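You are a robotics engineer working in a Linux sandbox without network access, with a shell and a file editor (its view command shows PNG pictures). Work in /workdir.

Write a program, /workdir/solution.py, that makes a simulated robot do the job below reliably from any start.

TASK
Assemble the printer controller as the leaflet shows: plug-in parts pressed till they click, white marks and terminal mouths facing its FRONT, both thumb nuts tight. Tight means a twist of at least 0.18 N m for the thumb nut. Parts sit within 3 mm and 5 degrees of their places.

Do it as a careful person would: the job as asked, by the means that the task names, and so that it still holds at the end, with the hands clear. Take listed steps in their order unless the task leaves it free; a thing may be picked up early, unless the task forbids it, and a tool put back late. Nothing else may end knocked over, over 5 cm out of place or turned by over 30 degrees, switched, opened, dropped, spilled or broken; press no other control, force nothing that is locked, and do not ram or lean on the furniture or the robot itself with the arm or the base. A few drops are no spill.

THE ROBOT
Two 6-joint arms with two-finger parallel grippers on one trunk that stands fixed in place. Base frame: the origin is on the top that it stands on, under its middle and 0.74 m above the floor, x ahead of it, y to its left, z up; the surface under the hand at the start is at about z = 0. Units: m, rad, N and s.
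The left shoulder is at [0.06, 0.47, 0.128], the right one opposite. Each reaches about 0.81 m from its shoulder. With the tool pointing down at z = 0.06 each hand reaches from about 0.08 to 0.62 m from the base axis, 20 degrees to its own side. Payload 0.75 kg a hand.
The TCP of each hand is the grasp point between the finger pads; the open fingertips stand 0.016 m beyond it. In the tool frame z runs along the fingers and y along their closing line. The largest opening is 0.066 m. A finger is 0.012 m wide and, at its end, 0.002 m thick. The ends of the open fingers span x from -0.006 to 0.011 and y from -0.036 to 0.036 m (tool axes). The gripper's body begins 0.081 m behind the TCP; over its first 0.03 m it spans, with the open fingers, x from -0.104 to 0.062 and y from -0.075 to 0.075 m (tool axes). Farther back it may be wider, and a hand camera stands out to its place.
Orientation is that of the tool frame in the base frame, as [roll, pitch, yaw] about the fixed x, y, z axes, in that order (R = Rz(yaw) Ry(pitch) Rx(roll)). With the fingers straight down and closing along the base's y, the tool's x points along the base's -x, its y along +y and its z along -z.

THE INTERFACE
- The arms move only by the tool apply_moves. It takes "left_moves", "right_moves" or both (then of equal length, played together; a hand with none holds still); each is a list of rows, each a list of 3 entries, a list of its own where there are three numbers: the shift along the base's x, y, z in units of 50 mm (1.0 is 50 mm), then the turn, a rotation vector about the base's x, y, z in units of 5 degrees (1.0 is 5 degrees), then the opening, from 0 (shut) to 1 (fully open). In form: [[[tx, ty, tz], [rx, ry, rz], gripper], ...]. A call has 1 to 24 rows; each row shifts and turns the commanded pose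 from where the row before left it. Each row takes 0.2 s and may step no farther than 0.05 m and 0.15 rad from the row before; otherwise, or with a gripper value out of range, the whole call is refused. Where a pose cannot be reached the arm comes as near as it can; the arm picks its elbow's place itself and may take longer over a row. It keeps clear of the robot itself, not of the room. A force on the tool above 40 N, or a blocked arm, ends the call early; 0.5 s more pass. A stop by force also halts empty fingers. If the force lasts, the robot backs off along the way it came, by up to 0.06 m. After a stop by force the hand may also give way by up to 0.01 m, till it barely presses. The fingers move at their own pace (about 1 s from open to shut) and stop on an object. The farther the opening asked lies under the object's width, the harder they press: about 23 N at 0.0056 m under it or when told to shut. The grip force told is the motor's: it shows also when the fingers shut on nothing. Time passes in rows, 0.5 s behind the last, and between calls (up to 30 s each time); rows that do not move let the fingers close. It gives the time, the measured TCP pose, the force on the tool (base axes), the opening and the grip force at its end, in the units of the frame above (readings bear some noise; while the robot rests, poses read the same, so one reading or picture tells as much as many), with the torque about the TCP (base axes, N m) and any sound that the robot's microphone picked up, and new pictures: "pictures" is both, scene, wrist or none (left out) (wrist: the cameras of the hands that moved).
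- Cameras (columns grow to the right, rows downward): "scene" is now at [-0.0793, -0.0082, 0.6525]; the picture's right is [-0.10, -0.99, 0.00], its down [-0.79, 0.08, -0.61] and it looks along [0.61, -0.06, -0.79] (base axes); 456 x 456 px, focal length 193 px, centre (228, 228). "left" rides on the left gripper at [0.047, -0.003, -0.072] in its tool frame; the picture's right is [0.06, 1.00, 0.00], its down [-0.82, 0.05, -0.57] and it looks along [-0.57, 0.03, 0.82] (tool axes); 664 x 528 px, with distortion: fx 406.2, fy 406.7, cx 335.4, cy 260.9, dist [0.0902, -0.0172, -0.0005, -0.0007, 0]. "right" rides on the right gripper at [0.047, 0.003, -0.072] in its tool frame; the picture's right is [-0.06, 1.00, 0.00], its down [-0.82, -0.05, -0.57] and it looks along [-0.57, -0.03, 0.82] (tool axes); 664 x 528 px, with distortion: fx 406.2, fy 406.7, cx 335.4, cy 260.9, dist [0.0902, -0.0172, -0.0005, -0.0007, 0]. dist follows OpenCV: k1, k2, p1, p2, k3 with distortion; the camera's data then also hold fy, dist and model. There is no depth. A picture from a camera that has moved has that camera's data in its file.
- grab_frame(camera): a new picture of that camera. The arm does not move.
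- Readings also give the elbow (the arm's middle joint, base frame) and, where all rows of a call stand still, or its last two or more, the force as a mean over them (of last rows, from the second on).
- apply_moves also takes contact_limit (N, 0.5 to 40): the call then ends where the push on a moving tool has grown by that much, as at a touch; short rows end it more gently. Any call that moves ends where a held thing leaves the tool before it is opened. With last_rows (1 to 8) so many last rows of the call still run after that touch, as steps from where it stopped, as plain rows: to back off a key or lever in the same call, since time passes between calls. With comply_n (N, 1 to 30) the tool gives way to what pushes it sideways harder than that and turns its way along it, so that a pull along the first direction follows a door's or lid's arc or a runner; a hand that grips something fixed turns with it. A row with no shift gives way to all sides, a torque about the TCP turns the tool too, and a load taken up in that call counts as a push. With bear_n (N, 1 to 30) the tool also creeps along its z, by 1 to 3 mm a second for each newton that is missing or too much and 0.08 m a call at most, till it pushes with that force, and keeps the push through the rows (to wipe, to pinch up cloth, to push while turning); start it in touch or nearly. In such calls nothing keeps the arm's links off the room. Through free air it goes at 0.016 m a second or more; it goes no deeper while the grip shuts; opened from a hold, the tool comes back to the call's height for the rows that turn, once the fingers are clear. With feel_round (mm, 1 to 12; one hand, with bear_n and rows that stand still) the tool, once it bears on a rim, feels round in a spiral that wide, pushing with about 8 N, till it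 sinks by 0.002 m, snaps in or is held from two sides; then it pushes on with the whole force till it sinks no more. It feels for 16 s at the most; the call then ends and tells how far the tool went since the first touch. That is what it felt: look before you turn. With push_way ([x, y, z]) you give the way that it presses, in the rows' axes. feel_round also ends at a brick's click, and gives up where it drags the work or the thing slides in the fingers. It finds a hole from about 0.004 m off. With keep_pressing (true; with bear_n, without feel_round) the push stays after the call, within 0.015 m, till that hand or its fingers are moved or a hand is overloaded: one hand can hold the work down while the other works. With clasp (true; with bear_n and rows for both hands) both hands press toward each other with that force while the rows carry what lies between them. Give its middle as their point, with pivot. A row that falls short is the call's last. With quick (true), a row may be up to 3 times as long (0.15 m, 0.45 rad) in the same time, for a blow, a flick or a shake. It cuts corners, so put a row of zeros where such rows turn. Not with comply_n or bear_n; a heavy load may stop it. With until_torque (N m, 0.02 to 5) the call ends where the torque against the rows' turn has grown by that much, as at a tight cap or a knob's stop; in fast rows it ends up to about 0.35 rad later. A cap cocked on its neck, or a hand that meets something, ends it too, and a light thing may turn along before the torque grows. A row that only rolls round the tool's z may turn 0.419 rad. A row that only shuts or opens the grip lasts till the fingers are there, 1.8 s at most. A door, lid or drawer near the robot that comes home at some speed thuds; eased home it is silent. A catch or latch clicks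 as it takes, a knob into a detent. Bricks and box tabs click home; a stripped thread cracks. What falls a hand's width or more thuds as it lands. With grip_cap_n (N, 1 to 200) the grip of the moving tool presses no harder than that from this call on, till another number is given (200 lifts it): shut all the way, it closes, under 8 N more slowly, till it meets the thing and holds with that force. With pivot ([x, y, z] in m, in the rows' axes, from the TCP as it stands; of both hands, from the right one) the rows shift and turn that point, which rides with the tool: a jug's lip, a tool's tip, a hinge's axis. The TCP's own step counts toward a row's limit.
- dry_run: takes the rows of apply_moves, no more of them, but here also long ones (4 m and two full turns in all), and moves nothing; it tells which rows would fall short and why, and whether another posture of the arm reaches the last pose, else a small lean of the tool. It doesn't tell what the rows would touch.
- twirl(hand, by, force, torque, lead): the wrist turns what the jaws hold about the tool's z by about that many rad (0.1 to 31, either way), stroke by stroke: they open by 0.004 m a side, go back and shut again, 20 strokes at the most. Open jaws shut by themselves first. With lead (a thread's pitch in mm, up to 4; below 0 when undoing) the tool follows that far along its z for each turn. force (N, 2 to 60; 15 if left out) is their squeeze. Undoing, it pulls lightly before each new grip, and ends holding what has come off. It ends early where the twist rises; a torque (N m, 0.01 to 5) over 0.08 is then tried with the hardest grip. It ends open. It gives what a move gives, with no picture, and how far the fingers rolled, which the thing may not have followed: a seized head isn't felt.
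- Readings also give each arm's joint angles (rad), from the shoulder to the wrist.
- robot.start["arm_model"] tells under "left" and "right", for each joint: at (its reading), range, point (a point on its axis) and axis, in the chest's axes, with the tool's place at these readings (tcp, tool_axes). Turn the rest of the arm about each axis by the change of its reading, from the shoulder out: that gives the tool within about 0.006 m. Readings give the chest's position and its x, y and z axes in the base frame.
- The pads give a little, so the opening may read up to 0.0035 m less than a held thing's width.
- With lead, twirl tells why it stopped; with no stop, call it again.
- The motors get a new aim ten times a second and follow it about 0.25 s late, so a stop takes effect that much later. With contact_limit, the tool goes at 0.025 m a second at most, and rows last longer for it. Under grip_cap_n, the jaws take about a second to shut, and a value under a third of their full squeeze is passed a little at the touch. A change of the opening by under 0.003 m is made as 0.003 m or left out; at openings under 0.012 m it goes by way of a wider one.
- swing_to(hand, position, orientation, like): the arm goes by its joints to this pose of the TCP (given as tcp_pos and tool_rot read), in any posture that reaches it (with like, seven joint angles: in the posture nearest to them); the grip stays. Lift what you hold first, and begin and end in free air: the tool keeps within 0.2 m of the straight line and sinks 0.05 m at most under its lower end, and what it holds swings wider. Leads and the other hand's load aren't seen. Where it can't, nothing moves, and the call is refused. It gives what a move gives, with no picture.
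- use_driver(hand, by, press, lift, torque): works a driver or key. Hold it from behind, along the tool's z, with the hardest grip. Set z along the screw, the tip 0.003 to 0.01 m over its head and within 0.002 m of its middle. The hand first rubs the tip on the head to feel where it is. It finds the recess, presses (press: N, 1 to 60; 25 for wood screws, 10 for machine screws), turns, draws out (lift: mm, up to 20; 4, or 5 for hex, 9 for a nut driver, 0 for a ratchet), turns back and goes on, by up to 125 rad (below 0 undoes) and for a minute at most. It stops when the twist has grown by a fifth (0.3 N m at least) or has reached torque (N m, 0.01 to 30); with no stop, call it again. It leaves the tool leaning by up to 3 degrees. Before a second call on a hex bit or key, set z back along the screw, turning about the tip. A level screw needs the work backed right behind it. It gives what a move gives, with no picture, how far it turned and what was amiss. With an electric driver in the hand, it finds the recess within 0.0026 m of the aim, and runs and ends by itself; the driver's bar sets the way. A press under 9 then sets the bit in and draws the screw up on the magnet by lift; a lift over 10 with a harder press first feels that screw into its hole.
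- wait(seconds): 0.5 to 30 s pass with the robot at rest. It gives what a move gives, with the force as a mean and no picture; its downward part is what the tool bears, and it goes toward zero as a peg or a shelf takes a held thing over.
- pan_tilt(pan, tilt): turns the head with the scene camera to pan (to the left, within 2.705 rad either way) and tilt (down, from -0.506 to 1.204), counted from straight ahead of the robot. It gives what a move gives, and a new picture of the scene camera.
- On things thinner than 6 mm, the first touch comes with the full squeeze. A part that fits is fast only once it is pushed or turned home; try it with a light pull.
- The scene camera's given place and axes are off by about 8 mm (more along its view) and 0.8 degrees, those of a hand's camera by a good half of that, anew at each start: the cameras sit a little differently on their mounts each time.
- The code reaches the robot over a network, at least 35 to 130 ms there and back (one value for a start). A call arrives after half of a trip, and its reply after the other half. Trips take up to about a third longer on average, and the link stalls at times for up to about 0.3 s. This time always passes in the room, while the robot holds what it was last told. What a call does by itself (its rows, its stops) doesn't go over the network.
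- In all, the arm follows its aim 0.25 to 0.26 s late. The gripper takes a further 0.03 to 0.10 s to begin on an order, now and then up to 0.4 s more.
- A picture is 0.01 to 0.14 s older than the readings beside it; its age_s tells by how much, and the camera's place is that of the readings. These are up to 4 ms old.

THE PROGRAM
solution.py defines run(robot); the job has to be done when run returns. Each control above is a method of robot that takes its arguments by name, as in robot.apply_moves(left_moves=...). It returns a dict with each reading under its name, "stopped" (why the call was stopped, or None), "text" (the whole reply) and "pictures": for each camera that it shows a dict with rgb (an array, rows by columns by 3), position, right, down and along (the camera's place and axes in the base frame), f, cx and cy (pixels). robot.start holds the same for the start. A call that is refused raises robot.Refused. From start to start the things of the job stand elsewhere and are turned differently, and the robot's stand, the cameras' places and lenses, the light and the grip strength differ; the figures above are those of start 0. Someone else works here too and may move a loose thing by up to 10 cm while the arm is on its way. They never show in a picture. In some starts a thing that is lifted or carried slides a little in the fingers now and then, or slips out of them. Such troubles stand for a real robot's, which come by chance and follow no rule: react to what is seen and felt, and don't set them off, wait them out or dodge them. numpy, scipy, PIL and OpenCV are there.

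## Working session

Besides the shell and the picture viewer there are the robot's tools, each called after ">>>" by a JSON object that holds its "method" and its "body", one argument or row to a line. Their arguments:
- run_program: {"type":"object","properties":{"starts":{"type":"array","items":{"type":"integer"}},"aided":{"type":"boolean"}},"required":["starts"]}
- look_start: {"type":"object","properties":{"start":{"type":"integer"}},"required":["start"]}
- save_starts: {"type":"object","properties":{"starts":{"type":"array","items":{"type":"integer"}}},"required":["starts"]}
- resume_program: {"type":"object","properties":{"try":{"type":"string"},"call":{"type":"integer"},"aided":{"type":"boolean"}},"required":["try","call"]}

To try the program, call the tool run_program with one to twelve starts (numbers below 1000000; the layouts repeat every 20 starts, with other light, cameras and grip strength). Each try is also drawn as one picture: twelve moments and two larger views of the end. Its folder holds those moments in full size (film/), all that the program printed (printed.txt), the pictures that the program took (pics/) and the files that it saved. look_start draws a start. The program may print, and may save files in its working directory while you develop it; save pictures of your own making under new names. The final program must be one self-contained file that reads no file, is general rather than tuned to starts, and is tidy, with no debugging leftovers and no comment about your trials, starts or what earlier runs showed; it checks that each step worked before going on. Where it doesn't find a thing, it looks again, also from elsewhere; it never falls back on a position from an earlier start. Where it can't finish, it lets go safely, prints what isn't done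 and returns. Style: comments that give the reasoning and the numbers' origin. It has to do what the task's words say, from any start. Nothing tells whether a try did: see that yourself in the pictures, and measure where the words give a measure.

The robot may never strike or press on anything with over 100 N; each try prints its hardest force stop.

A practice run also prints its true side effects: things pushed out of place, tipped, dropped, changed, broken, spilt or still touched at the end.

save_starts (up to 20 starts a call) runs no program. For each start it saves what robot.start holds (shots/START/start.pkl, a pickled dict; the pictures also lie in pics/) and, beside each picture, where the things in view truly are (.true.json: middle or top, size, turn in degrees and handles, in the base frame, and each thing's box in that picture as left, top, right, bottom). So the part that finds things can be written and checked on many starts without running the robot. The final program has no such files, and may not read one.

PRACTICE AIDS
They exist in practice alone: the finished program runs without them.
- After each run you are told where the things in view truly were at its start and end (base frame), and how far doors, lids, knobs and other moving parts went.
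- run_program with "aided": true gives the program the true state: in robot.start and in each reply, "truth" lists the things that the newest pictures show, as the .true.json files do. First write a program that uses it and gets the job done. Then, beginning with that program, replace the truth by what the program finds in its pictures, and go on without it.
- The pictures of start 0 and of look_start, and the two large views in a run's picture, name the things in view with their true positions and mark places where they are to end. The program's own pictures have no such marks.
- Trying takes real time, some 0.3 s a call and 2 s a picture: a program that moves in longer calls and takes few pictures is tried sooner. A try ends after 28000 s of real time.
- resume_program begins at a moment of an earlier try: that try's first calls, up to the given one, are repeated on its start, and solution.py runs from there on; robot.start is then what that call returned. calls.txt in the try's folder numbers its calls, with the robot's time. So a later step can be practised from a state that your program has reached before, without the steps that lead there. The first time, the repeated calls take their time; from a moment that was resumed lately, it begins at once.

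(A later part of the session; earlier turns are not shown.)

```bash
cd /workdir; sed -n 1101,1560p solution.py
```

```text
        self.hang_free()

    @property
    def parked(self):
        return abs(self.q - PARKED[self.side]).max() < .1

    def withdraw(self, room):
        """Rise till the hand, were it open, and its load have room all round."""
        tools = shifted(self.tool, np.arange(0, .12, .008)[:, None] * Z)
        tools = tools[:1 + np.cumprod(within_limits(self.joints_for(tools[1:]), -.25)).sum()]
        points = app(tools, np.vstack([hand_skin(self.OPEN), self.skin()]))
        enough = room.clear(points, 8, 10) & (points[..., 2].min(1) > self.LOW)
        if not enough[0] and len(tools) > 1:
            self.slide_to(tools[enough.argmax() or -1], .008)

    def set_opening(self, opening):
        self.opening = min(opening, self.OPEN)
        self.send([self.q + self.slack])

    def look(self):
        self.send([self.q + self.slack], pictures="wrist")
        return Shot(self, self.reply["pictures"][self.side], self.q, self.width)

    def route(self, room, goal, margin):
        """A clear path to these joint angles: the straight one, else arched over things, else bent at random."""
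        skin, rng = self.skin(), np.random.default_rng(0)
        ends = self.tool_at(np.array([self.q, goal]))
        low, high = (pick([self.q, goal, limit], 0) for pick, limit in ((np.min, Q_LOW), (np.max, Q_HIGH)))
        arch = np.array([0, -1, 0, 0, 1, 0])
        detours = [size * arch for size in (0, .08, .16, .25, .4)] + [
            size * (rng.normal(size=6) * [.6, .5, .7, .3, .5, 1] + .5 * arch) for size in np.linspace(.2, 1, 150)]

        def path(detour, count):
            t = np.linspace(0, 1, count + 1)[1:, None]
            t = np.clip(t - np.sin(2 * np.pi * t) / (4 * np.pi), 0, 1)      # gentle start and stop
            across = np.clip((t - .5) * (1 + .4 * detour.any()) + .5, 0, 1)
            return np.clip(self.q + across * (goal - self.q) + np.minimum(1, 2.5 * np.sin(np.pi * t)) * detour, low, high)

        for detour in detours:
            way = np.vstack([ends[:1], self.tool_at(path(detour, 24))])
            turn = norm(rotvec(way[1:, :3, :3] @ inv(way[:-1])[:, :3, :3])).sum()
            rows = int(max(norm(np.diff(way[:, :3, 3], axis=0)).sum() / .03, turn / .11)) + 3
            if self.from_barred(path(detour, 3 * rows)).min() < min(.15, .95 * self.from_barred(self.q)):
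                continue
            tools = self.tool_at(path(detour, 3 * rows))
            # Close to either end the hand may be as near to things as it is there.
            points, away = app(tools, skin), norm(tools[:, None, :3, 3] - ends[:, :3, 3])
            floor = np.minimum(self.LOW, (app(ends, skin)[..., 2].min(1) + away / 2 - .002).min(1))
            allowed = np.clip(2 ** np.floor(np.log2(away.min(1) / MM / 2 + 1)), 1, margin).astype(int)
            if (points[..., 2].min(1) > floor).all() and all(
                    room.clear(points[allowed == m], m, m - .7).all() for m in np.unique(allowed)[::-1].tolist()):
                return path(detour, rows)
        return self.route(room, goal, margin // 2) if margin > 4 else None

    def travel(self, room, goal, margin=16):
        """Go to these joint angles; where the robot balks at a posture on the way, by another route."""
        for left in (2, 1, 0):
            path, known = self.route(room, goal, margin), len(self.barred)
            if path is None:
                raise Trouble(f"no clear way for the {self.side} arm")
            try:
                return self.follow(path)
            except Trouble:
                if len(self.barred) == known or not left or not self.usable(goal, -.1):
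                    raise

    def look_from(self, room, postures, margin):
        """Pictures from these postures, the nearest first; those that cannot be got to are left out."""
        postures, shots = list(postures), []
        while postures:
            try:
                self.travel(room, postures.pop(self.effort(np.array(postures)).argmin()), margin)
                shots.append(self.look())
            except Trouble as trouble:
                print(f"a look is left out: {trouble}")
        return shots

    def viewpoints(self, room, targets, distance, margin=16, seed=0):
        """Reachable, clear joint angles that show each target beyond the fingertips, and their cameras."""
        rng, n = np.random.default_rng(seed), len(targets)
        R = (about(Z, rng.uniform(-np.pi, np.pi, n)) @ about(X, rng.uniform(-20, 20, n) * DEG)
             @ about(Y, rng.uniform(-15, 35, n) * DEG) @ DOWN)
        ahead = app(self.mount, np.multiply.outer(distance, unit(np.array([0, -.25, 1]))))
        q = self.joints_for(pose(R, targets - (R @ ahead[..., None])[..., 0]))
        q = q[self.usable(q, .05)]
        points = app(self.tool_at(q), hand_skin(self.OPEN)[::3])
        q = q[room.clear(points, margin, 1.5 * margin) & (points[..., 2].min(1) > self.LOW)]
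        return q, self.camera_at(q)

    def effort(self, q):
        return abs((q - self.q) * [1.5, 1.5, 1, .7, .7, .5]).max(-1)


# ------------------------------------------------------------ small parts

def directions(count):
    """Directions spread evenly over the sphere."""
    z, a = 1 - (2 * np.arange(count) + 1) / count, np.arange(count) * np.pi * (3 - 5 ** .5)
    return np.c_[np.sqrt(1 - z * z) * np.cos(a), np.sqrt(1 - z * z) * np.sin(a), z]


class Kind:
    """A kind of small part. alike are the turns that leave it as it was."""
    SIDES, SPOTS = directions(160), 80

    def __init__(self, name, pieces, count, colours, grips, alike=(np.eye(4),), round_=False, solid=None):
        self.name, self.pieces, self.count, self.colours = name, pieces, count, colours
        self.grips, self.alike, self.round = np.array(grips) * MM, np.array(alike), round_
        self.solid = solid or Solid(pieces, .7)
        self.middle, self.hull = self.solid.middle, self.solid.corners
        self.skin = skin(pieces, 3 if self.solid.radius < .05 else 10)
        spins = pose(about(Z, np.arange(0, 360, 15 if round_ else 360) * DEG))
        self.turns = (self.alike[:, None] @ spins).reshape(-1, 4, 4)

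    def looks(self):
        """For each side it may be seen from: spots that show, their materials and the area (mm2) of each."""
        steps = np.arange(-self.solid.radius, self.solid.radius, MM)
        rays, out = np.c_[grid(steps, steps) / .25, np.ones(len(steps) ** 2)], []
        for side in self.SIDES:
            M = pose(turn_onto(side, -Z), .25 * Z) @ pose(p=-self.middle)
            depth, face = self.solid.cast(M, rays)
            hit = np.flatnonzero(face >= 0)
            few = hit[np.linspace(0, len(hit) - 1, self.SPOTS).astype(int)]
            out.append((app(inv(M), rays[few] * depth[few, None]) - self.middle,
                        self.solid.materials[face[few]], len(hit) / self.SPOTS))
        spots, materials, area = map(np.array, zip(*out))
        return np.float32(spots), materials, area

    def attitudes(self):
        """Orientations to start a search from, some 20 degrees apart; the likeliest come exactly."""
        ups = np.vstack([np.eye(3), -np.eye(3), directions(90)])
        if self.round:
            return turn_onto(Z, np.vstack([ups, about(Z, np.arange(18) * 20 * DEG) @ X]))
        return (about(Z, np.arange(18) * 20 * DEG)[:, None] @ turn_onto(ups, Z)).reshape(-1, 3, 3)

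    def on_floor(self, R):
        """Poses in these orientations that touch z = 0, the part's middle over the origin."""
        p = -R @ self.middle
        p[..., 2] = -(R[..., 2, :] @ self.hull.T).min(-1)
        return pose(R, p)

    def rests(self):
        """The ways to stand on a flat floor, each with the tilt (rad) that the part falls back from."""
        rests = []
        for down in np.vstack([-np.eye(3), np.eye(3), ConvexHull(self.hull).equations[:, :3]]):
            rest = self.on_floor(turn_onto(down, -Z))
            corners, middle = app(rest, self.hull) / MM, app(rest, self.middle) / MM
            foot = cv2.convexHull(np.float32(corners[corners[:, 2] < .2, :2]))
            tipping = np.arctan2(cv2.pointPolygonTest(foot, (0, 0), True), middle[2])
            known = any(angle(rest[2, :3], (other @ self.turns)[:, 2, :3]).min() < 10 * DEG for other, _ in rests)
            if tipping > 9 * DEG and not known and (self.round or abs(down[:2]).min() < .01):
                rests.append((rest, tipping))
        return rests

    def releases(self, rest, tipping):
        """Poses to let the part go in so that it comes to this rest, each with its tilt."""
        tilts = [(axis, sign * tilt * DEG) for axis in (X, Y) for sign in (-1, 1) for tilt in (14, 28) if (tilt + 10) * DEG < tipping]
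        return [(self.on_floor(about(axis, tilt) @ rest[:3, :3]), abs(tilt)) for axis, tilt in [(X, 0)] + tilts]

    def apart(self, A, B):
        """The angle between two poses, as far as it makes a difference."""
        same = B @ self.alike
        if self.round:
            return angle(A[:3, 2], same[:, :3, 2]).min()
        return norm(rotvec(same[:, :3, :3] @ A[:3, :3].T)).min()


DRIVER = Kind("motor driver", DRIVER_SHAPE, 5, (BLUE, PURPLE), [(0, 1.4, 15), (0, 0, 7)])
MODULE = Kind("network module", MODULE_SHAPE, 1, (BLUE,), [(0, 1.8, 13), (0, 0, 7)])
BLUE_FUSE = Kind("blue fuse", fuse_shape(BLUE), 1, (BLUE,), [(0, 0, 13)], (np.eye(4), HALF_TURN))
RED_FUSE = Kind("red fuse", fuse_shape(RED), 1, (RED,), [(0, 0, 13)], (np.eye(4), HALF_TURN))
TERMINAL = Kind("terminal block", TERMINAL_SHAPE, 4, (GREEN,), [(0, 0, 15), (0, 0, 9), (0, 0, 4)])
PILLAR = Kind("pillar", PILLAR_SHAPE, 2, (WHITE,), [(0, 0, 26), (0, 0, 17)], (np.eye(4), pose(about(X, np.pi), .034 * Z)), True)
NUT = Kind("thumb nut", NUT_SHAPE, 2, (DARK,), [(0, 0, 10)], round_=True, solid=Solid(NUT_SHAPE, .7, rough=.55 * MM))    # it is fluted
MAIN_BOARD = Kind("main board", BOARD, 1, (), [(0, -3.1, 14)], solid=LANDMARKS["board"])
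FAN_BRIDGE = Kind("fan bridge", BRIDGE, 1, (), [(0, 0, 12)], solid=LANDMARKS["bridge"])
FUSES = [BLUE_FUSE, RED_FUSE]
PLUGS = [DRIVER, MODULE, TERMINAL] + FUSES
KINDS = [DRIVER, MODULE] + FUSES + [TERMINAL, PILLAR, NUT]
HIGHEST_FLOOR = .066    # that a part can fall on: the mounted bridge


class Part:
    """A loose part as it was last seen. lead tells how far behind the best pose turned otherwise was."""

    def __init__(self, kind, T, merit=0., agreed=0., resting=False):
        self.kind, self.T, self.merit, self.agreed, self.resting, self.lead = kind, T, merit, agreed, resting, 1.

    @property
    def middle(self):
        return app(self.T, self.kind.middle)

    @property
    def worth(self):
        """Its merit as a share of what a flawless match would have."""
        _, materials, area = self.kind.looks
        return self.merit / np.mean(Evidence.FOR[materials].sum(1) * area)

    @property
    def convincing(self):
        """Weak colours will do where the edges fit very well: the module shows only a thin blue rim."""
        return self.worth > .2 and self.agreed > .48 or self.worth > .07 and self.agreed > .65

    @property
    def tilt(self):
        return angle((self.T @ self.kind.alike)[:, :3, 2], Z).min()


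class Evidence:
    """For each pixel of a picture (at half size), what it says for or against each material being there."""
    # Grey and dark are also the colours of the kit board and its shadows, so they prove less.
    FOR = np.float32([0, 1, 1, 1, 1, .5, .6, .8, .15, 0])
    AGAINST = np.float32([0, .7, .7, .7, .7, .3, .7, .5, .7, 0])

    def __init__(self, shot, things):
        self.shot, self.eye = shot, shot.T[:3, 3]
        small = cv2.resize(shot.rgb, None, fx=.5, fy=.5, interpolation=cv2.INTER_AREA)
        fits = likeness(small / shot.white)
        fits[..., WHITE] = self.paleness(small)
        # Bare metal mirrors what is round it, so it is only roughly grey.
        fits[..., GREY] = ramp(norm(tint_of(small / shot.white)[1]), .17, .11)
        self.greenness = np.float16(small @ [-.5, 1, -.5])
        self.gain = np.float16(fits * self.FOR - (1 - fits) * self.AGAINST) * shot.free[::2, ::2, None]
        unexplained = self.gain.copy()
        for pieces, T in things:
            if pieces is BOARD or pieces is BRIDGE:     # their plates hide what was listed before them
                plate = cv2.erode(shot.cover(pieces[:1], inv(shot.T) @ T, 0), np.ones((9, 9)))[::2, ::2] > 0
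                self.gain[plate] = unexplained[plate]
            self.explain(pieces, T)

    def paleness(self, small):
        """White plastic in the shade is no brighter than the kit board, but a trace less blue."""
        light, tint = tint_of(cv2.medianBlur(small, 3) / self.shot.white)
        warmth = np.float32(tint @ [16, -22])       # 0 for the kit board, 1 for white, 5 for the table
        bare = (norm(tint) < .03) & (light > .5)

        def behind(values, usual):
            levels = np.uint8(np.clip(np.where(bare, values - usual, 0) * 100 + 128, 0, 255))[::2, ::2].copy()
            return cv2.resize((cv2.medianBlur(levels, 25) - 128.) / 100, values.shape[::-1]) + usual

        usual_warmth, usual_light = (np.median(warmth[bare]), np.median(light[bare])) if bare.mean() > .1 else (0, 1)
        sign = ramp(warmth - behind(warmth, usual_warmth), .2, .55) + ramp(light / behind(light, usual_light), 1.1, 1.3)
        return np.minimum(sign, 1) * ramp(light, .4, .6) * ramp(norm(tint - [.022, -.03]), .06, .035)

    def explain(self, pieces, T):
        """Pixels that a known thing accounts for speak for nothing else of its colours."""
        M = inv(self.shot.T) @ T
        if pieces is BOARD:
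            # A terminal block that has fallen on the board is of a far stronger green.
            plate, pieces = self.shot.cover(pieces[:1], M)[::2, ::2] > 0, pieces[1:]
            if plate.any():
                keep = ramp(self.greenness[plate] / max(np.median(self.greenness[plate]), 10), 1.4, 1.8)
                self.gain[plate, GREEN] = np.minimum(self.gain[plate, GREEN], keep)
                self.gain[plate, DARK] = np.minimum(self.gain[plate, DARK], .6 - self.greenness[plate] / 20)
        colours = {piece[2] for piece in pieces}
        groups = [(pieces[pieces is BRIDGE:], range(HIDDEN) if pieces is LEAFLET else (DARK, WHITE, GREY, BRASS))] + [
            ([piece for piece in pieces if piece[2] in alike], alike)
            for alike in ((BLUE, PURPLE), (GREEN,), (RED,)) if colours.intersection(alike)]
        for group, materials in groups:
            covered = self.shot.cover(group, M, 8 if pieces is LEAFLET else 3)[::2, ::2] > 0
            for material in materials:
                self.gain[covered, material] = np.minimum(self.gain[covered, material], 0)

    def merit(self, kind, R, middles):
        """The evidence (mm2) for a part in each of these orientations and places."""
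        if len(R) > 2000:
            return np.concatenate([self.merit(kind, R[k:k + 1000], middles[k:k + 1000]) for k in range(0, len(R), 1000)])
        spots, materials, area = kind.looks
        side = (np.einsum("ni,nij->nj", self.eye - middles, R) @ kind.SIDES.T).argmax(1)
        back = inv(self.shot.T)
        P = spots[side] @ np.float32(back[:3, :3] @ R).swapaxes(1, 2) + np.float32(app(back, middles))[:, None]
        u, v = (np.clip(P[..., k] / P[..., 2] * np.float32(self.shot.f[k] / 2) + np.float32(self.shot.c[k] / 2 + .25),
                        0, self.gain.shape[1 - k] - 1).astype(np.int32) for k in (0, 1))
        return self.gain[v, u, materials[side]].sum(1, dtype=np.float32) * area[side]

    def sees(self, point, radius=.012):
        """The share of a ball round this point that shows."""
        P = app(inv(self.shot.T), point) + radius * np.array([[0, 0, 0], X, -X, Y, -Y])
        return self.shot.shows(P).mean()


def best_evidence(evidence, point):
    """The nearest pictures that show this point, if possible from different sides."""
    shown = [(e.sees(point) ** 2 / norm(e.eye - point), e) for e in evidence]
    shown, chosen = [[worth, e] for worth, e in shown if worth > 1.2], []
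    while shown and len(chosen) < (6 if len(evidence) <= 6 else 4):
        shown.sort(key=lambda entry: entry[0])
        chosen.append(shown.pop()[1])
        for entry in shown:
            entry[0] *= .6 + .4 * ramp(angle(entry[1].eye - point, chosen[-1].eye - point), 0, .4)
    return chosen


def sites(evidence, points, materials, radius=.007):
    """How strongly the pictures agree on a patch of these materials round each point.

    A part's patch ends close by, so what its wider surroundings have of them counts against it.
    """
    total, seen, least = np.zeros(len(points)), np.zeros(len(points)), np.ones(len(points))
    for e in evidence:
        P = app(inv(e.shot.T), points)
        shown = np.flatnonzero(e.shot.shows(P) & (P[:, 2] < .4))
        if len(shown):
            size = int(radius * e.shot.f[0] / np.median(P[shown, 2])) | 1
            patch = np.float32(np.maximum(e.gain[..., materials].max(-1), 0)) / e.FOR[materials[0]]
            u, v = (e.shot.project(P[shown]) / 2).astype(int).T
            near, wide = (cv2.blur(patch, (k * size, k * size))[v, u] for k in (1, 5))
            strength = np.maximum(near - 2 * np.maximum(wide - .2, 0), 0)
            total[shown] += strength
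            seen[shown] += 1
            least[shown] = np.minimum(least[shown], strength)
    return (total + least * (seen > 0)) / (seen + 2)


def mouths_ahead(T, shots):
    """Whether a terminal block's mouths are on the side where T has them: 1 if surely, -1 if surely not.

    Even at a slant of 10 degrees they are 30 % darker than the wall round them; a plain back is even within 6 %.
    """
    total = 0
    for shot in shots:
        eye = unit(app(inv(T), shot.T[:3, 3]) - TERMINAL.middle)
        front = -np.sign(eye[1])
        holes, wall = (app(inv(shot.T) @ T, grid(x, [-front * 6.35], z) * MM)
                       for x, z in (((-5, -3.4, 3.4, 5), (12.6, 13.6, 14.6)), ((-5, 0, 5), (8.6, 18.8))))
        if shot.shows(np.vstack([holes, wall])).all():
            holes, wall = shot.colours(shot.project(holes)), shot.colours(shot.project(wall))
            darker = 1 - np.median(holes[:, 1]) / max(np.median(wall[:, 1]), .01)
            total += front * (2 * ramp(darker, .04, .3) - 1) * ramp(abs(eye[1]), .12, .22) * likeness(wall)[:, GREEN].mean()
    return np.clip(total, -1, 1)


def search(kind, evidence, point, floor):
    """The pose of a part of this kind near the point that the pictures support best.

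    Many poses are scored by their colours, the best are improved by random steps,
    and the edges are fitted last. This is done once with the part resting on one
    of its faces, as most do, and once with it tilted at will.
    """
    rng = np.random.default_rng(0)

    def lowest(R):
        return (R[:, 2] @ (kind.hull - kind.middle).T).min(1)

    def merit(R, middles):
        # A part neither sinks into the floor nor hovers above what stands round it.
        above = (middles[:, 2] + lowest(R) - floor[0]) / MM
        wrong = np.maximum(-1 - above, 0) + np.maximum(above - (floor[1] - floor[0]) / MM - 1, 0)
        return np.mean([e.merit(kind, R, middles) for e in evidence], 0) - 15 * wrong

    def climb(R, middles, axes):
        middles[:, 2] = np.clip(middles[:, 2], floor[0] - lowest(R), floor[1] - lowest(R))
        scores = merit(R, middles)
        for k, keep in enumerate((90, 60, 40, 24, 16, 12)):
            best = np.argsort(-scores)[:keep]
            size = np.r_[0, np.ones(600 // keep)][:, None] * .75 ** k
            steps = rng.normal(size=(2, keep, len(size), 3)) * size
            R = (rot(steps[0] * axes * 9 * DEG) @ R[best, None]).reshape(-1, 3, 3)
            middles = (middles[best, None] + steps[1] * 2.5 * MM).reshape(-1, 3)
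            scores = merit(R, middles)
            best = scores.reshape(keep, -1).argmax(1) + np.arange(keep) * len(size)
            R, middles, scores = R[best], middles[best], scores[best]
        poses = []
        for k in np.argsort(-scores)[:np.sum(scores >= scores.max() - .4 * abs(scores.max()))]:
            T = pose(R[k], middles[k] - R[k] @ kind.middle)
            if all(kind.apart(T, other) > 15 * DEG for other in poses):
                poses.append(T)
        return poses[:3]

    def fitted(T, resting):
        tilt = .01 if resting else .2
        fit = Fit(kind.solid, [e.shot for e in evidence], T, (5, 4, 3, 2), (.002, .002, .002, tilt, tilt, .2))
        colours = merit(fit.T[None, :3, :3], app(fit.T, kind.middle)[None])[0]
        # With two more ways to adapt, a tilted pose has to be clearly the better one.
        return Part(kind, fit.T, max(colours, 0) * (.4 + fit.agreed) * (1 if resting else .92), fit.agreed, resting)

    R = np.array([about(Z, yaw * DEG) @ rest[:3, :3] for rest, _ in kind.rests for yaw in range(0, 360, 15)])
    around = point * [1, 1, 0] + grid(*[np.arange(-.014, .015, .0035)] * 2, [0])
    level = climb(np.repeat(R, len(around), 0), np.tile(around, (len(R), 1)), Z)
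    starts = np.repeat([point, app(level[0], kind.middle)], 1 + 1000 // len(kind.attitudes), 0)
    middles = np.repeat(starts, len(kind.attitudes), 0)
    tilted = climb(np.tile(kind.attitudes, (len(starts), 1, 1)), middles + rng.normal(0, .002, middles.shape), 1)
    found = [fitted(T, True) for T in level] + [fitted(T, False) for T in tilted]
    best = max(found, key=lambda part: part.merit)
    # Little tells a part's front from its back, and a round part's ends from each other.
    twin = about(X if kind.round else Z, np.pi)
    found.append(fitted(best.T @ pose(twin, kind.middle - twin @ kind.middle), best.resting))
    for part in found if kind is TERMINAL else ():
        part.merit *= 1 + .25 * min(mouths_ahead(part.T, [e.shot for e in evidence]), 0)
    best = max(found, key=lambda part: part.merit)
    rivals = [part.merit for part in found if kind.apart(part.T, best.T) > 40 * DEG]
    best.lead = 1 - max(rivals, default=0) / max(best.merit, 1)
    return best


def floor_under(room, point):
    """The lowest and the highest that a part near this point can rest on."""
    near = room.height(point + grid(*[np.arange(-.018, .019, .002)] * 2, [0]))
    return near.min(), min(near.max(), near.min() + .035)


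def find_parts(evidence, room, points, expected):
    """The parts near these points, and hints: the colour, place and best fit of what looks like one but is not sure.

    room holds what they may rest on. The colours are gone through from the plainest
    to the faintest. Each part found explains its pixels, lest they be taken for another.
    Where one is expected, it is sought however little of its colour shows.
    """
    found, hints = [], []
    points = points[room.height(points) < HIGHEST_FLOOR]
    ground = np.min([room.height(points + step) for step in grid([-.004, 0, .004], [-.004, 0, .004], [0])], 0)
    points = np.vstack([points + (ground + z)[:, None] * Z for z in (.005, .012, .019)])
    for colour in (GREEN, RED, BLUE, DARK, WHITE):
        kinds = [kind for kind in KINDS if kind.colours[0] == colour]
        materials = sorted({m for kind in kinds for m in kind.colours})
        strength, failed = sites(evidence, points, materials), 0
        least = .04 if colour == BLUE else .1       # the module's blue rim is only 2 mm wide
        for part in expected:
            if part.kind in kinds and len(points):
                k = norm(points - part.middle).argmin()
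                strength[k] = max(strength[k], 1.5 * least)
        while strength.max(initial=0) > least and failed < 7:
            point = points[strength.argmax()]
            near = norm((points - point)[:, :2]) < .012
            point = np.average(points[near], 0, strength[near] ** 4)
            strength[near], chosen = 0, best_evidence(evidence, point)
            options = [search(kind, chosen, point, floor_under(room, point)) for kind in kinds if chosen]
            part = max(options, key=lambda part: part.merit, default=Part(kinds[0], pose(p=point)))
            if not part.convincing or any(norm(part.middle - other.middle) < .009 for other in found):
                failed += 1
                hints.append((colour, point, part))
                continue
            found.append(part)
            for e in evidence:
                e.explain(part.kind.pieces, part.T)
            near = (norm(points - part.middle) < .05) & (strength > 0)
            strength[near] = sites(evidence, points[near], materials)
    return found, hints


# ----------------------------------------------------------------- grasps
TIP = np.array([3.5, 0, 16]) * MM       # the middle of the fingers' ends, in the tool frame
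# A nut is turned about the tool's z, but the pads hold it best about their middle.
NUT_AXIS = 1.3 * MM * X


class Grasps:
    """The ways to hold a kind of part: tool poses in its frame, with width and cost.

    The fingers close along one of its axes and come from any side. A grasp
    counts if the pads get a fair patch of flat face, and nothing that stands
    out farther is within 1.5 mm of their outline.
    """

    def __init__(self, kind):
        tools, widths, areas = [], [], []
        offsets = grid([-2.5, 0, 2.5], [0], [-1, 1.5, 4, 7]) * MM
```

```bash
cd /workdir; sed -n 1561,2020p solution.py
```

```text
        if kind is NUT:
            offsets[:, 0] = offsets[:, 0] * .2 + TIP[0] - NUT_AXIS[0]
        approaches = DOWN @ about(Y, np.arange(48) * 7.5 * DEG)
        if not kind.round:
            approaches = np.vstack([other @ approaches @ half for other in rot([0 * X, X * np.pi / 2, Z * np.pi / 2])
                                    for half in about(Z, [0, np.pi])])
        for grip in kind.grips:
            cloud = skin(kind.pieces, 1)
            cloud = cloud[norm(cloud - grip) < .035] - grip
            for R in approaches:
                x, y, z = np.moveaxis(np.float32(cloud @ R)[None] - np.float32(offsets - TIP)[:, None], -1, 0) / MM
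                out = np.maximum(z - 16, np.maximum(-1.6 - .366 * (16 - z) - x, x - 8.5 - .172 * (16 - z)))
                lo, hi = np.where(out < 1.5, y, 99).min(1), np.where(out < 1.5, y, -99).max(1)
                area = np.minimum(*(np.sum((out < -.7) & (abs(y - end[:, None]) < .5), 1) for end in (lo, hi)))
                for k in np.flatnonzero((area >= 10) & (hi - lo < 50)):
                    tools.append(pose(R, grip + R @ (offsets[k] - TIP + (lo[k] + hi[k]) / 2 * MM * Y)))
                    widths.append((hi[k] - lo[k]) * MM)
                    areas.append(area[k])
        self.tools, self.widths, self.areas = np.array(tools), np.array(widths), np.array(areas)
        self.costs = 8 / np.sqrt(np.minimum(self.areas, 130)) - .7


@functools.cache
def grasps_of(kind):
    return Grasps(kind)


def hand_cost(room, tools, widths, gap=0., flattest=56 * DEG):
    """The cost of the hand's lean and of its nearness to things, with the fingers at these widths or a gap beyond."""
    lean = angle(tools[:, :3, 2], -Z)
    cost = np.where(lean < flattest, (lean / (45 * DEG)) ** 2, np.inf)
    for batch in np.array_split(np.flatnonzero(np.isfinite(cost)), len(tools) // 200 + 1):
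        T = np.float32(tools[batch])
        palm = app(T, np.float32(PALM_SKIN))
        free = room.clear(palm, 8, 6) & room.clear(palm - .04 * T[:, None, :3, 2], 8, 6)
        cost[batch] += np.where(free, .4 * ~room.clear(palm, 16, 12), np.inf)
        batch, T = batch[free], T[free]
        shut = np.hstack([app(T, np.float32(FINGER_SKIN * [1, side, 1])) for side in (-1, 1)])
        outward = np.repeat(np.float32([-1, 1]), len(FINGER_SKIN))[:, None] * T[:, None, :3, 1]
        holding = shut + np.float32(widths[batch, None, None] / 2) * outward
        wide = holding + np.float32(gap) * outward
        free = room.clear(wide, 1, .3) & room.clear(holding, 1, .3)     # nothing else may come between them
        cost[batch] += np.where(free, .3 * ~room.clear(wide, 2, 1.8) + .3 * ~room.clear(wide, 4, .3), np.inf)
    return cost


def reach_cost(arm, tools):
    """The cost of nearness to the joints' limits, at these poses and some way above them."""
    q = arm.joints_for(np.stack([tools, shifted(tools, .03 * Z)]))
    return np.where(arm.usable(q, -.1).all(0), .5 * ~within_limits(q, 0).all(0) + .3 * ~within_limits(q, .2).all(0), np.inf)


GAPS = (3.5 * MM, 2 * MM)       # between each finger and the part, before it is gripped
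RELEASE_GAP = 1.8 * MM
# A push down on leaning fingers bends the soft wrist, and so jams the part.
PRESSING_LEAN = 17 * DEG


def option_costs(arms, room, kind, poses, gaps, which=slice(None)):
    """For each arm and grasp: the least cost of the hand at one of these poses of the part, that pose and the gap."""
    grasps = grasps_of(kind)
    tools = poses[:, None] @ grasps.tools[which]
    widths = np.broadcast_to(grasps.widths[which], tools.shape[:2])
    cost = np.full((len(gaps), len(poses), len(arms), tools.shape[1]), np.inf)
    steep = np.nonzero(tools[..., 2, 2] < -.55)
    if len(steep[0]):
        reach = np.array([reach_cost(arm, tools[steep]) for arm in arms]).T
        near = np.isfinite(reach).any(1)
        i, j = steep[0][near], steep[1][near]
        for k, gap in enumerate(gaps):
            cost[k, i, :, j] = reach[near] + (hand_cost(room, tools[i, j], widths[i, j], gap) + .7 * k)[:, None]
    return cost


class Move:
    """One arm takes the part, seen as lying at start, by a grasp and brings it to end.

    held is the part's pose in the tool frame: at first as planned, then as seen.
    """
    # Between the pads a part can only slide, or turn about the closing line.
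    SLIDES = grid(np.arange(-5, 5.1, .5), [0], np.arange(-6, 6.1, .5)) * MM
    TURNS = np.array([0, -6, 6, -12, 12, -18, 18, -26, 26]) * DEG

    def __init__(self, cost, arm, kind, g, start, gap, end, final):
        grasps = grasps_of(kind)
        self.cost, self.arm, self.kind, self.start, self.gap, self.end, self.final = cost, arm, kind, start, gap, end, final
        self.grasp, self.width, self.held = grasps.tools[g], grasps.widths[g], inv(grasps.tools[g])
        self.docked = False     # whether it is in its seat or on its stud, and so must not be carried off
        self.felt = self.marks = self.downs = None

    @property
    def fits_fingers(self):
        """The pads give, so the opening reads about 1 mm under the part's width."""
        return abs(self.arm.width + MM - self.width) < 2.5 * MM

    @property
    def foot(self):
        """Where the middle of the part's lower end is to go."""
        ends = app(self.end, [[0, 0, 0], [0, 0, 2 * self.kind.middle[2]]])
        return ends[ends[:, 2].argmin()]

    @property
    def offset(self):
        """How far it now is from there."""
        return app(self.arm.tool @ self.held @ inv(self.end), self.foot) - self.foot

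    def rests_at(self, height):
        """Touch tells that the part is no higher than this. A slide away from the camera hardly shows in its picture."""
        down = -max(self.offset[2] - height, 0) * self.arm.tool[2, :3]
        self.held, self.felt = shifted(self.held, down), shifted(self.felt, down)

    def in_tool_frame(self, shot):
        view = copy.copy(shot)
        view.T = self.arm.mount
        return view, view.creases()

    def memorise(self, shot):
        """Note the part's edges as they show when the fingers have just shut on it."""
        view, creases = self.in_tool_frame(shot)
        self.felt, self.downs, M = self.held, [-self.arm.tool[2, :3]], inv(view.T) @ self.held
        px = np.argwhere(view.cover(self.kind.pieces, M, 2) & (abs(creases) > .85))[:, ::-1]
        px = px[::len(px) // 300 + 1]
        depth, face = self.kind.solid.cast(M, view.rays(px))
        depth = np.where(face < 0, app(M, self.kind.middle)[2], depth)
        self.marks = app(inv(M), view.rays(px) * depth[:, None]), view.at(creases, px)

    def compare(self, shot):
        """Update held if the part has moved in the fingers since then; returns over 1 if it is well recognised.

        The model's edges alone fit false poses too well in so close a view. They count
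        for less than the noted ones, and any movement has to pay for itself, the more so
        if it is not the way that the part's weight has pulled since the last look.
        """
        (view, creases), solid = self.in_tool_frame(shot), self.kind.solid

        def support(M, points, edges, by=0):
            px = view.project(app(M, points) + (self.SLIDES @ view.T[:3, :3])[:, None]) + by
            return np.maximum((view.at(creases, px) * np.conj(edges)).real, 0) / (len(edges) + 10)

        turned, scores = [nudge(self.felt, np.r_[0, 0, 0, turn * Y], TIP - .004 * Z) for turn in self.TURNS], []
        for M in inv(view.T) @ np.array(turned):
            i, normal, _ = solid.edges(view, M)
            i, normal = i[::len(i) // 200 + 1], normal[::len(i) // 200 + 1]
            drawn = np.max([support(M, solid.points[i], (normal @ [1, 1j]) ** 2, by * normal) for by in (-1, 0, 1)], 0)
            scores.append(.3 * drawn.sum(1) + .7 * support(M, *self.marks).sum(1))
        self.downs = [self.downs[-1], -self.arm.tool[2, :3]]
        astray = np.min([norm(self.SLIDES - np.maximum(self.SLIDES @ down, 0)[:, None] * down)
                         for down in unit(np.array(self.downs) * [1, 0, 1])], 0)
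        worth = np.array(scores) - .012 * norm(self.SLIDES) / MM - np.minimum(.03 * astray / MM, .08) - .004 * abs(self.TURNS)[:, None] / DEG
        turn, slide = np.unravel_index(worth.argmax(), worth.shape)
        if turn or norm(self.SLIDES[slide]) > 1.2 * MM:
            self.felt = shifted(turned[turn], self.SLIDES[slide])
        sag = .04 if solid.radius > .05 else .01
        fit = Fit(solid, [view], self.felt, (5, 3, 2), (.0007, .0005, .0007, .01, sag, .01), TIP)
        change = gap_between(fit.T, self.held, TIP)
        sureness = max(scores[turn][slide] / .2, fit.agreed / .55)
        if sureness > 1 and (norm(change[:3]) > .4 * MM or norm(change[3:]) > 1.5 * DEG):
            self.held = fit.T
        return sureness


def plan_move(arms, room, part, seat, spots, doubt):
    """The first move of the cheapest way from where the part lies to its seat, or None.

    Where no one grasp suits both ends, or only an awkward one, the part is first
    set down at one of the spots: turned, stood up or within the other arm's reach.
    doubt is added at random to the costs, so that a second try differs from the first.
    """
    kind, grasps = part.kind, grasps_of(part.kind)
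    starts, seats = part.T @ kind.turns, seat @ kind.turns
    taking = option_costs(arms, room, kind, starts, GAPS)
    seating = 1.5 * option_costs(arms, room, kind, seats, [RELEASE_GAP])[0]
    lean = angle((seat @ grasps.tools)[:, :3, 2], -Z)
    if kind is NUT:
        seating[..., lean > DEG] = np.inf
    elif kind in PLUGS:     # a leaning hand has to let go and take it again to press it
        seating += 1.5 * (lean > PRESSING_LEAN)
    rng = np.random.default_rng(int(doubt * 100))
    take = taking.min((0, 1)) + grasps.costs + doubt * rng.random(len(grasps.costs))
    give = seating.min(0) + .5 * grasps.costs

    def move(cost, a, g, end, final):
        gap, start = np.unravel_index(taking[:, :, a, g].argmin(), taking.shape[:2])
        return Move(cost, arms[a], kind, g, starts[start], GAPS[gap], end, final)

    a, g = np.unravel_index((take + give).argmin(), take.shape)
    best = move(take[a, g] + give[a, g], a, g, seats[seating[:, a, g].argmin()], True)
    setting_down, bare = 2., Room([])
    if best.cost < setting_down + take.min() + give.min() or kind.solid.radius > .05 or not len(spots):
        return best if np.isfinite(best.cost) else None
    places = np.array([flat(*spot, yaw) for spot in spots for yaw in np.arange(12) * 30 * DEG])

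    def via(T, before, gap):
        """Costs by place, arm and grasp, for the few grasps that suit both the bare floor and the other end."""
        some = np.flatnonzero(np.isfinite(before).any(0) & ((T @ grasps.tools)[:, 2, 2] < -.55))
        rough = before[:, some] + hand_cost(bare, T @ grasps.tools[some], grasps.widths[some])
        some = some[np.unique(np.argsort(rough)[:, :20])]
        return some, before[:, some] + option_costs(arms, room, kind, places @ T, [gap], some)[0]

    # The second move goes to the seat, or else stands the part up for a third one.
    second = give + .5 * grasps.costs
    for rest, tipping in kind.rests:
        for release, awry in kind.releases(rest, tipping) if rest[2, 2] > .99 else ():
            standing = hand_cost(bare, release @ grasps.tools, grasps.widths, GAPS[0])
            second = np.minimum(second, standing + awry + grasps.costs + setting_down + 1)
    for rest, tipping in kind.rests:
        if tipping < 14 * DEG and not kind.round:
            continue
        # Where even that would not do, each step toward upright counts as progress.
        onward = np.min([via(rest @ same, second, GAPS[0])[1].min((1, 2), initial=14 + 5 * Part(kind, rest).tilt)
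                         for same in kind.alike], 0) + doubt * rng.random(len(places))
        for release, awry in kind.releases(rest, tipping):
            some, cost = via(release, take, GAPS[0])
            if len(some):
                cost += onward[:, None, None] + setting_down + awry + (tipping < 14 * DEG)     # it may roll
                k, a, g = np.unravel_index(cost.argmin(), cost.shape)
                if cost[k, a, g] < best.cost:
                    best = move(cost[k, a, g], a, some[g], places[k] @ release, False)
    return best if np.isfinite(best.cost) else None


# ------------------------------------------------------------------ bench

class Bench:
    """What is known of the table: the arms' errors, the large things and the small parts."""
    USUAL = (-.06, -.46), (.58, .2)     # the small parts' half of the kit board and the table round it

    def __init__(self, robot):
        self.robot = robot
        self.arms = {side: Arm(robot, side) for side in SHOULDER}
        self.left, self.right = self.arms.values()
        self.places, self.leaflet = {}, None
        self.parts, self.hints = [], []     # hints are spots of a part's colour that no part fitted
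        self.mounted = []                   # pairs of a kind and its pose on the chassis
        self.absent = None                  # the large thing that is in a hand
        self.glances = 0                    # seeds the choice of viewpoints, so that each look differs
        self.setbacks = 0                   # in the step now under way

    @property
    def strict(self):
        """A factor on the agreement asked of a fit. It eases with each setback, since blurred pictures never fit well."""
        return max(1 - .06 * self.setbacks, .7)

    def things(self, without=()):
        things = [(ROBOT, np.eye(4)), (LEAFLET, self.leaflet)]
        things += [(LANDMARKS[name].pieces, T) for name, T in self.places.items() if name not in (*without, self.absent)]
        things += [(kind.pieces, self.places["chassis"] @ T) for kind, T in self.mounted]
        return things + [(part.kind.pieces, part.T) for part in self.parts if part not in without]

    def room(self, without=()):
        return Room(self.things(without))

    def park(self, arm):
        if not arm.parked:
            arm.park(self.room())

    def make_way_for(self, arm):
        self.park(self.left if arm is self.right else self.right)

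    def look_over(self):
        """With the arms out of the way, find the large things from the head."""
        unknown = Room([(ROBOT, np.eye(4)), ([block(350, 0, 500, 900, 0, 80, DARK)], np.eye(4))])
        for arm in self.arms.values():
            arm.park(unknown)
        for pan, tilt in ((0, 1.05), (0, .9), (.2, 1.15), (-.2, 1.15)):
            self.robot.pan_tilt(pan=pan, tilt=tilt)
            self.robot.wait(seconds=.5)
            found = overview(self.robot.grab_frame(camera="scene")["pictures"]["scene"])
            if found:
                view, self.places = found
                self.leaflet = find_leaflet(view, self.places["kit"]).T
                return
        raise Trouble("the kit is not in sight")

    def varied_shots(self, arm, targets, count):
        """Pictures of these places from postures as unlike each other as can be."""
        room = self.room()
        q, _ = arm.viewpoints(room, np.repeat(targets, 400, 0), .25, 32, self.setbacks)
        q = q[abs(q[:, 5]) < 2]
        weighed, chosen = q * [4, 3, 2, 1.5, 2, 1], [arm.effort(q).argmin()]
        while len(chosen) < count:
            chosen.append(norm(weighed[:, None] - weighed[chosen]).min(1).argmax())
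        shots = arm.look_from(room, q[chosen], 32)
        if len(shots) < count - 2:
            raise Trouble("the kit cannot be looked at")
        return shots

    def bare_points(self):
        """Points of the kit board on which none of the large things stands."""
        points = app(self.places["kit"], grid(np.arange(-.35, .351, .01), np.arange(-.13, .131, .01), [0]))
        return points[self.room().height(points, 16) < KIT_TOP + MM]

    def calibrate(self):
        """Let each hand camera look at the large things, and so find their places and the arms' errors."""
        arms, rough, bare = list(self.arms.values()), dict(self.places), self.bare_points()
        kit = rough["kit"]
        middle, shots, sightings = self.places["chassis"][:3, 3], [], []
        for arm, side in ((self.left, -1), (self.right, 1)):
            arm.set_errors(np.zeros(18))
            targets = np.vstack([app(self.places["kit"], [(side * x, y, 0) for x in (.2, .28) for y in (-.06, .04)]), middle])
            own = self.varied_shots(arm, targets, 8)
            if arm is self.left:
                self.park(arm)
            seen = [(shot, app(inv(shot.T), bare)) for shot in own]
            arm.white = arm.white * bare_colour(np.vstack([s.colours(s.project(P[s.shows(P)])) for s, P in seen]))
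            sightings.append(sight_fingers([shot.refresh() for shot in own]))
            shots += own
        known, votes = list(sightings), dict.fromkeys(self.places, 0)
        adjust(arms, self.places, rough, sightings)
        for shot in shots:
            unsure = len({id(s.q) for s in sightings if s.arm is shot.arm}) < 4
            sightings += sight_landmarks(shot.refresh(), self.places, votes, unsure)
            for name in [name for name in votes if votes[name] < 0]:
                votes[name], rough[name] = -votes[name], rough[name] @ HALF_TURN
                for s in sightings:
                    s.M = s.M @ HALF_TURN if s.name == name else s.M
            adjust(arms, self.places, rough, sightings)
        # Now that the arms are known, every match starts close to the truth.
        for _ in range(3):
            sightings = known + [s for shot in shots for s in sight_landmarks(shot.refresh(), self.places, votes, False)]
            adjust(arms, self.places, rough, sightings)
        self.leaflet = self.places["kit"] @ (HALF_TURN if rough["kit"][:3, 0] @ kit[:3, 0] < 0 else np.eye(4)) @ inv(kit) @ self.leaflet
        for arm in arms:
            # Errors of their usual sizes come to about 4 in all. A false solution needs far larger ones, or fits few pictures.
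            if norm(arm.errors / arm.SPREAD) * self.strict > 6.5 or len({id(s.q) for s in sightings if s.arm is arm}) < 5:
                raise Trouble(f"the {arm.side} arm's pictures do not agree with its readings")
        shots, chassis, bridge = [shot.refresh() for shot in shots], self.places["chassis"], self.places["bridge"]
        self.places["chassis"] = chassis = max(chassis, chassis @ HALF_TURN, key=lambda T: brass_at_studs(shots, T))
        # The bridge's ends are alike: taken as lying the way the chassis does, it need not be swung about.
        self.places["bridge"] = max(bridge, bridge @ HALF_TURN, key=lambda T: T[:3, 0] @ chassis[:3, 0])
        return shots

    def evidence(self, shots):
        """What these pictures show beyond the known things. The studs come last: they stand out of the plates."""
        things = [(KIT[1:] if pieces is KIT else pieces, T) for pieces, T in self.things()]
        return [Evidence(shot, things + [(CHASSIS[-2:], self.places["chassis"])]) for shot in shots]

    def take_stock(self, shots, points):
        """Put the small parts that these pictures show at these points in the place of those known there."""
        tree = cKDTree(points[:, :2])
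        known = [part for part in self.parts if tree.query(part.middle[:2])[0] <= 3 * MM]
        self.parts = [part for part in self.parts if part not in known]
        self.hints = [hint for hint in self.hints if tree.query(hint[1][:2])[0] > 3 * MM]
        found, hints = find_parts(self.evidence(shots), self.room(self.parts), points, known)
        self.parts += [part for part in found if all(norm(part.middle - old.middle) > .009 for old in self.parts)]
        self.hints += hints

    def survey(self, lower, upper, distance=.23, shots=()):
        """Look at every point of this stretch of table from two sides, and find the parts there."""
        arm = self.left if lower[1] + upper[1] > .08 else self.right
        self.make_way_for(arm)
        self.glances += 1
        room, rng, shots = self.room(), np.random.default_rng(self.glances), list(shots)
        points = grid(*(np.arange(a, b, .02) for a, b in zip(lower, upper)), [0])
        points = points[room.height(points) < HIGHEST_FLOOR]
        points[:, 2] = room.height(points) + .008
        arm.set_opening(arm.OPEN)
        q, cameras = arm.viewpoints(room, rng.choice(points, 1500), distance, 32, self.glances)
        cameras = np.vstack([np.reshape([shot.T for shot in shots], (-1, 4, 4)), cameras])
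        P, eyes = np.float32(app(inv(cameras), points)), cameras[:, :3, 3]
        sees = (shots or [arm.look()])[0].shows(P) & (norm(P) < distance + .07) & room.in_sight(eyes, points)
        ways, first, count = unit(eyes[:, None] - points), np.zeros_like(points), np.zeros(len(points))
        chosen = []
        for k in range(len(shots) + min(25, len(q))):
            news = sees & (count < 2) & (np.sum(ways * first, -1) < np.cos(15 * DEG))
            if k >= len(shots):
                k = news.sum(1).argmax()
                if news[k].sum() < 3:
                    break
                chosen.append(q[k - len(shots)])
            first[news[k]] = ways[k, news[k]]
            count += news[k]
        shots += arm.look_from(room, chosen, 32)
        self.take_stock(shots, grid(*(np.arange(a, b, .003) for a, b in zip(lower, upper)), [0]))

    def look_round(self, point):
        """Survey as far as someone may have moved a part, or as it may have bounced."""
        self.survey(point[:2] - .12, point[:2] + .12, .19)

    def close_shots(self, point, count=3, distance=.14, unlike=(), unlisted=()):
        """Pictures of this point from near by, from sides well apart from each other and from earlier shots."""
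        self.glances += 1
        room, options = Room(unlisted, self.room()), []
        top = np.append(point[:2], max(point[2], room.height(point)))
        for arm in self.arms.values():
            if not len(arm.load):
                q, cameras = arm.viewpoints(room, np.tile(point, (1500, 1)), distance + np.arange(1500) % 3 * .02, 16, self.glances)
                free = room.in_sight(cameras[:, :3, 3], top[None])[:, 0]
                options.append((min(free.sum(), 300) * (1 if arm.parked else 2.5), arm, q[free], cameras[free, :3, 3] - point))
        _, arm, q, ways = max(options, key=lambda option: option[0])
        if len(q) < 10:
            if distance > .33:
                raise Trouble("a place cannot be looked at")
            return self.close_shots(point, count, distance + .03, unlike, unlisted)
        self.make_way_for(arm)
        arm.withdraw(room)
        arm.opening, shots = arm.OPEN, list(unlike)
        for _ in range(count):
            apart = np.min([np.full(len(q), 40 * DEG)] + [angle(ways, shot.T[:3, 3] - point) for shot in shots], 0)
            # From straight above, neither a part's height nor its lean would show; 40 mm farther off costs as much as 7 degrees.
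            k = (apart - .15 * arm.effort(q) - abs(angle(ways, Z) - 30 * DEG) - 3 * norm(ways)).argmax()
            arm.travel(room, q[k])
            shots.append(arm.look())
        return shots

    def inspect(self, point, kind):
        """The part of this kind at the point, or None; its neighbours are noted too."""
        points, shots, part = grid(*[np.arange(-.04, .04, .003)] * 2, [0]), [], None
        for _ in range(2):
            shots = self.close_shots(point, unlike=shots)
            self.take_stock(shots, points[norm(points) < .04] + point * [1, 1, 0])
            near = [part for part in self.parts if part.kind is kind and norm(part.middle - point) < .03]
            if part and not near:       # the more pictures, the more the arm's remaining errors spoil their agreement
                self.parts.append(part)
            part = min(near, key=lambda part: norm(part.middle - point), default=part)
            if part is None or part.lead > .1 and part.agreed > .55:
                break
        return part

    def searches(self, kind):
        """The looks to take for a kind of part, ever farther afield; after each survey its likeliest new hints."""
        (x, y), tried = self.places["chassis"][:2, 3], [np.ones(3)]
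        for stretch in (None, self.USUAL, ((x - .1, y - .13), (x + .1, y + .13), .17), ((-.06, .1), (.62, .5)),
                        ((.15, -.7), (.7, -.4)), ((-.06, -.46), (.3, .1), .18), ((.28, -.46), (.62, .1), .18)):
            if stretch:
                yield functools.partial(self.survey, *stretch)
            hints = sorted((hint for hint in self.hints if hint[0] in kind.colours), key=lambda hint: -hint[2].agreed)
            for k, (_, point, part) in enumerate(hints[:6]):
                if norm(np.array(tried) - point).min() > .02 and (part.agreed > .4 or stretch and k < 2):
                    tried.append(point)
                    yield functools.partial(self.inspect, point, kind)

    def solid_of(self, name):
        if name != "chassis":
            return LANDMARKS[name]
        return Solid(CHASSIS + [piece for kind, T in self.mounted for piece in moved(kind.pieces, T)], 2)

    def find_again(self, name):
        """Find a large thing within 0.13 m and a quarter turn of how it was last seen."""
        solid, point = self.solid_of(name), self.places[name][:3, 3]
        last = flat(*point, yaw_of(self.places[name]))
        for distance, turn in ((.26, 45), (.32, 90)):
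            steps = grid(*[np.arange(-.13, .131, .004)] * 2, np.arange(-turn, turn + 1, 3) * DEG)
            moves, shots = pose(about(Z, steps[:, 2]), steps * [1, 1, 0]), self.close_shots(point, 2, distance)
            # Most of their edges run along x, so they also fit fairly well when shifted that way.
            fits = [Fit(solid, shots, self.places[name] @ pose(p=x * X), (12, 8, 5, 3, 2), (.01, .05)) for x in (0, -.012, .012)]
            if max(fit.agreed for fit in fits) < .6:
                for shot in shots:
                    M = inv(shot.T) @ last
                    fits += [Fit(solid, shots, shot.T @ change @ M, (16, 12, 8, 5, 3, 2), (.02, .2))
                             for change in best_changes(shot, [(solid, last)], M @ moves @ inv(M), 4)]
            fit = max(fits, key=lambda fit: fit.merit * (fit.count > 150))
            if fit.agreed > .48 * self.strict and fit.count > 150:
                self.places[name] = flat(*fit.T[:2, 3], KIT_TOP, yaw_of(fit.T)) if name == "chassis" else fit.T
                return fit.T
        raise Trouble(f"the {name} is not in sight")

    def spots(self):
        """Free, level places to set a part down at: one that both arms reach, and one for each alone."""
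        room = Room([(part.kind.pieces, part.T) for _, _, part in self.hints], self.room())
```

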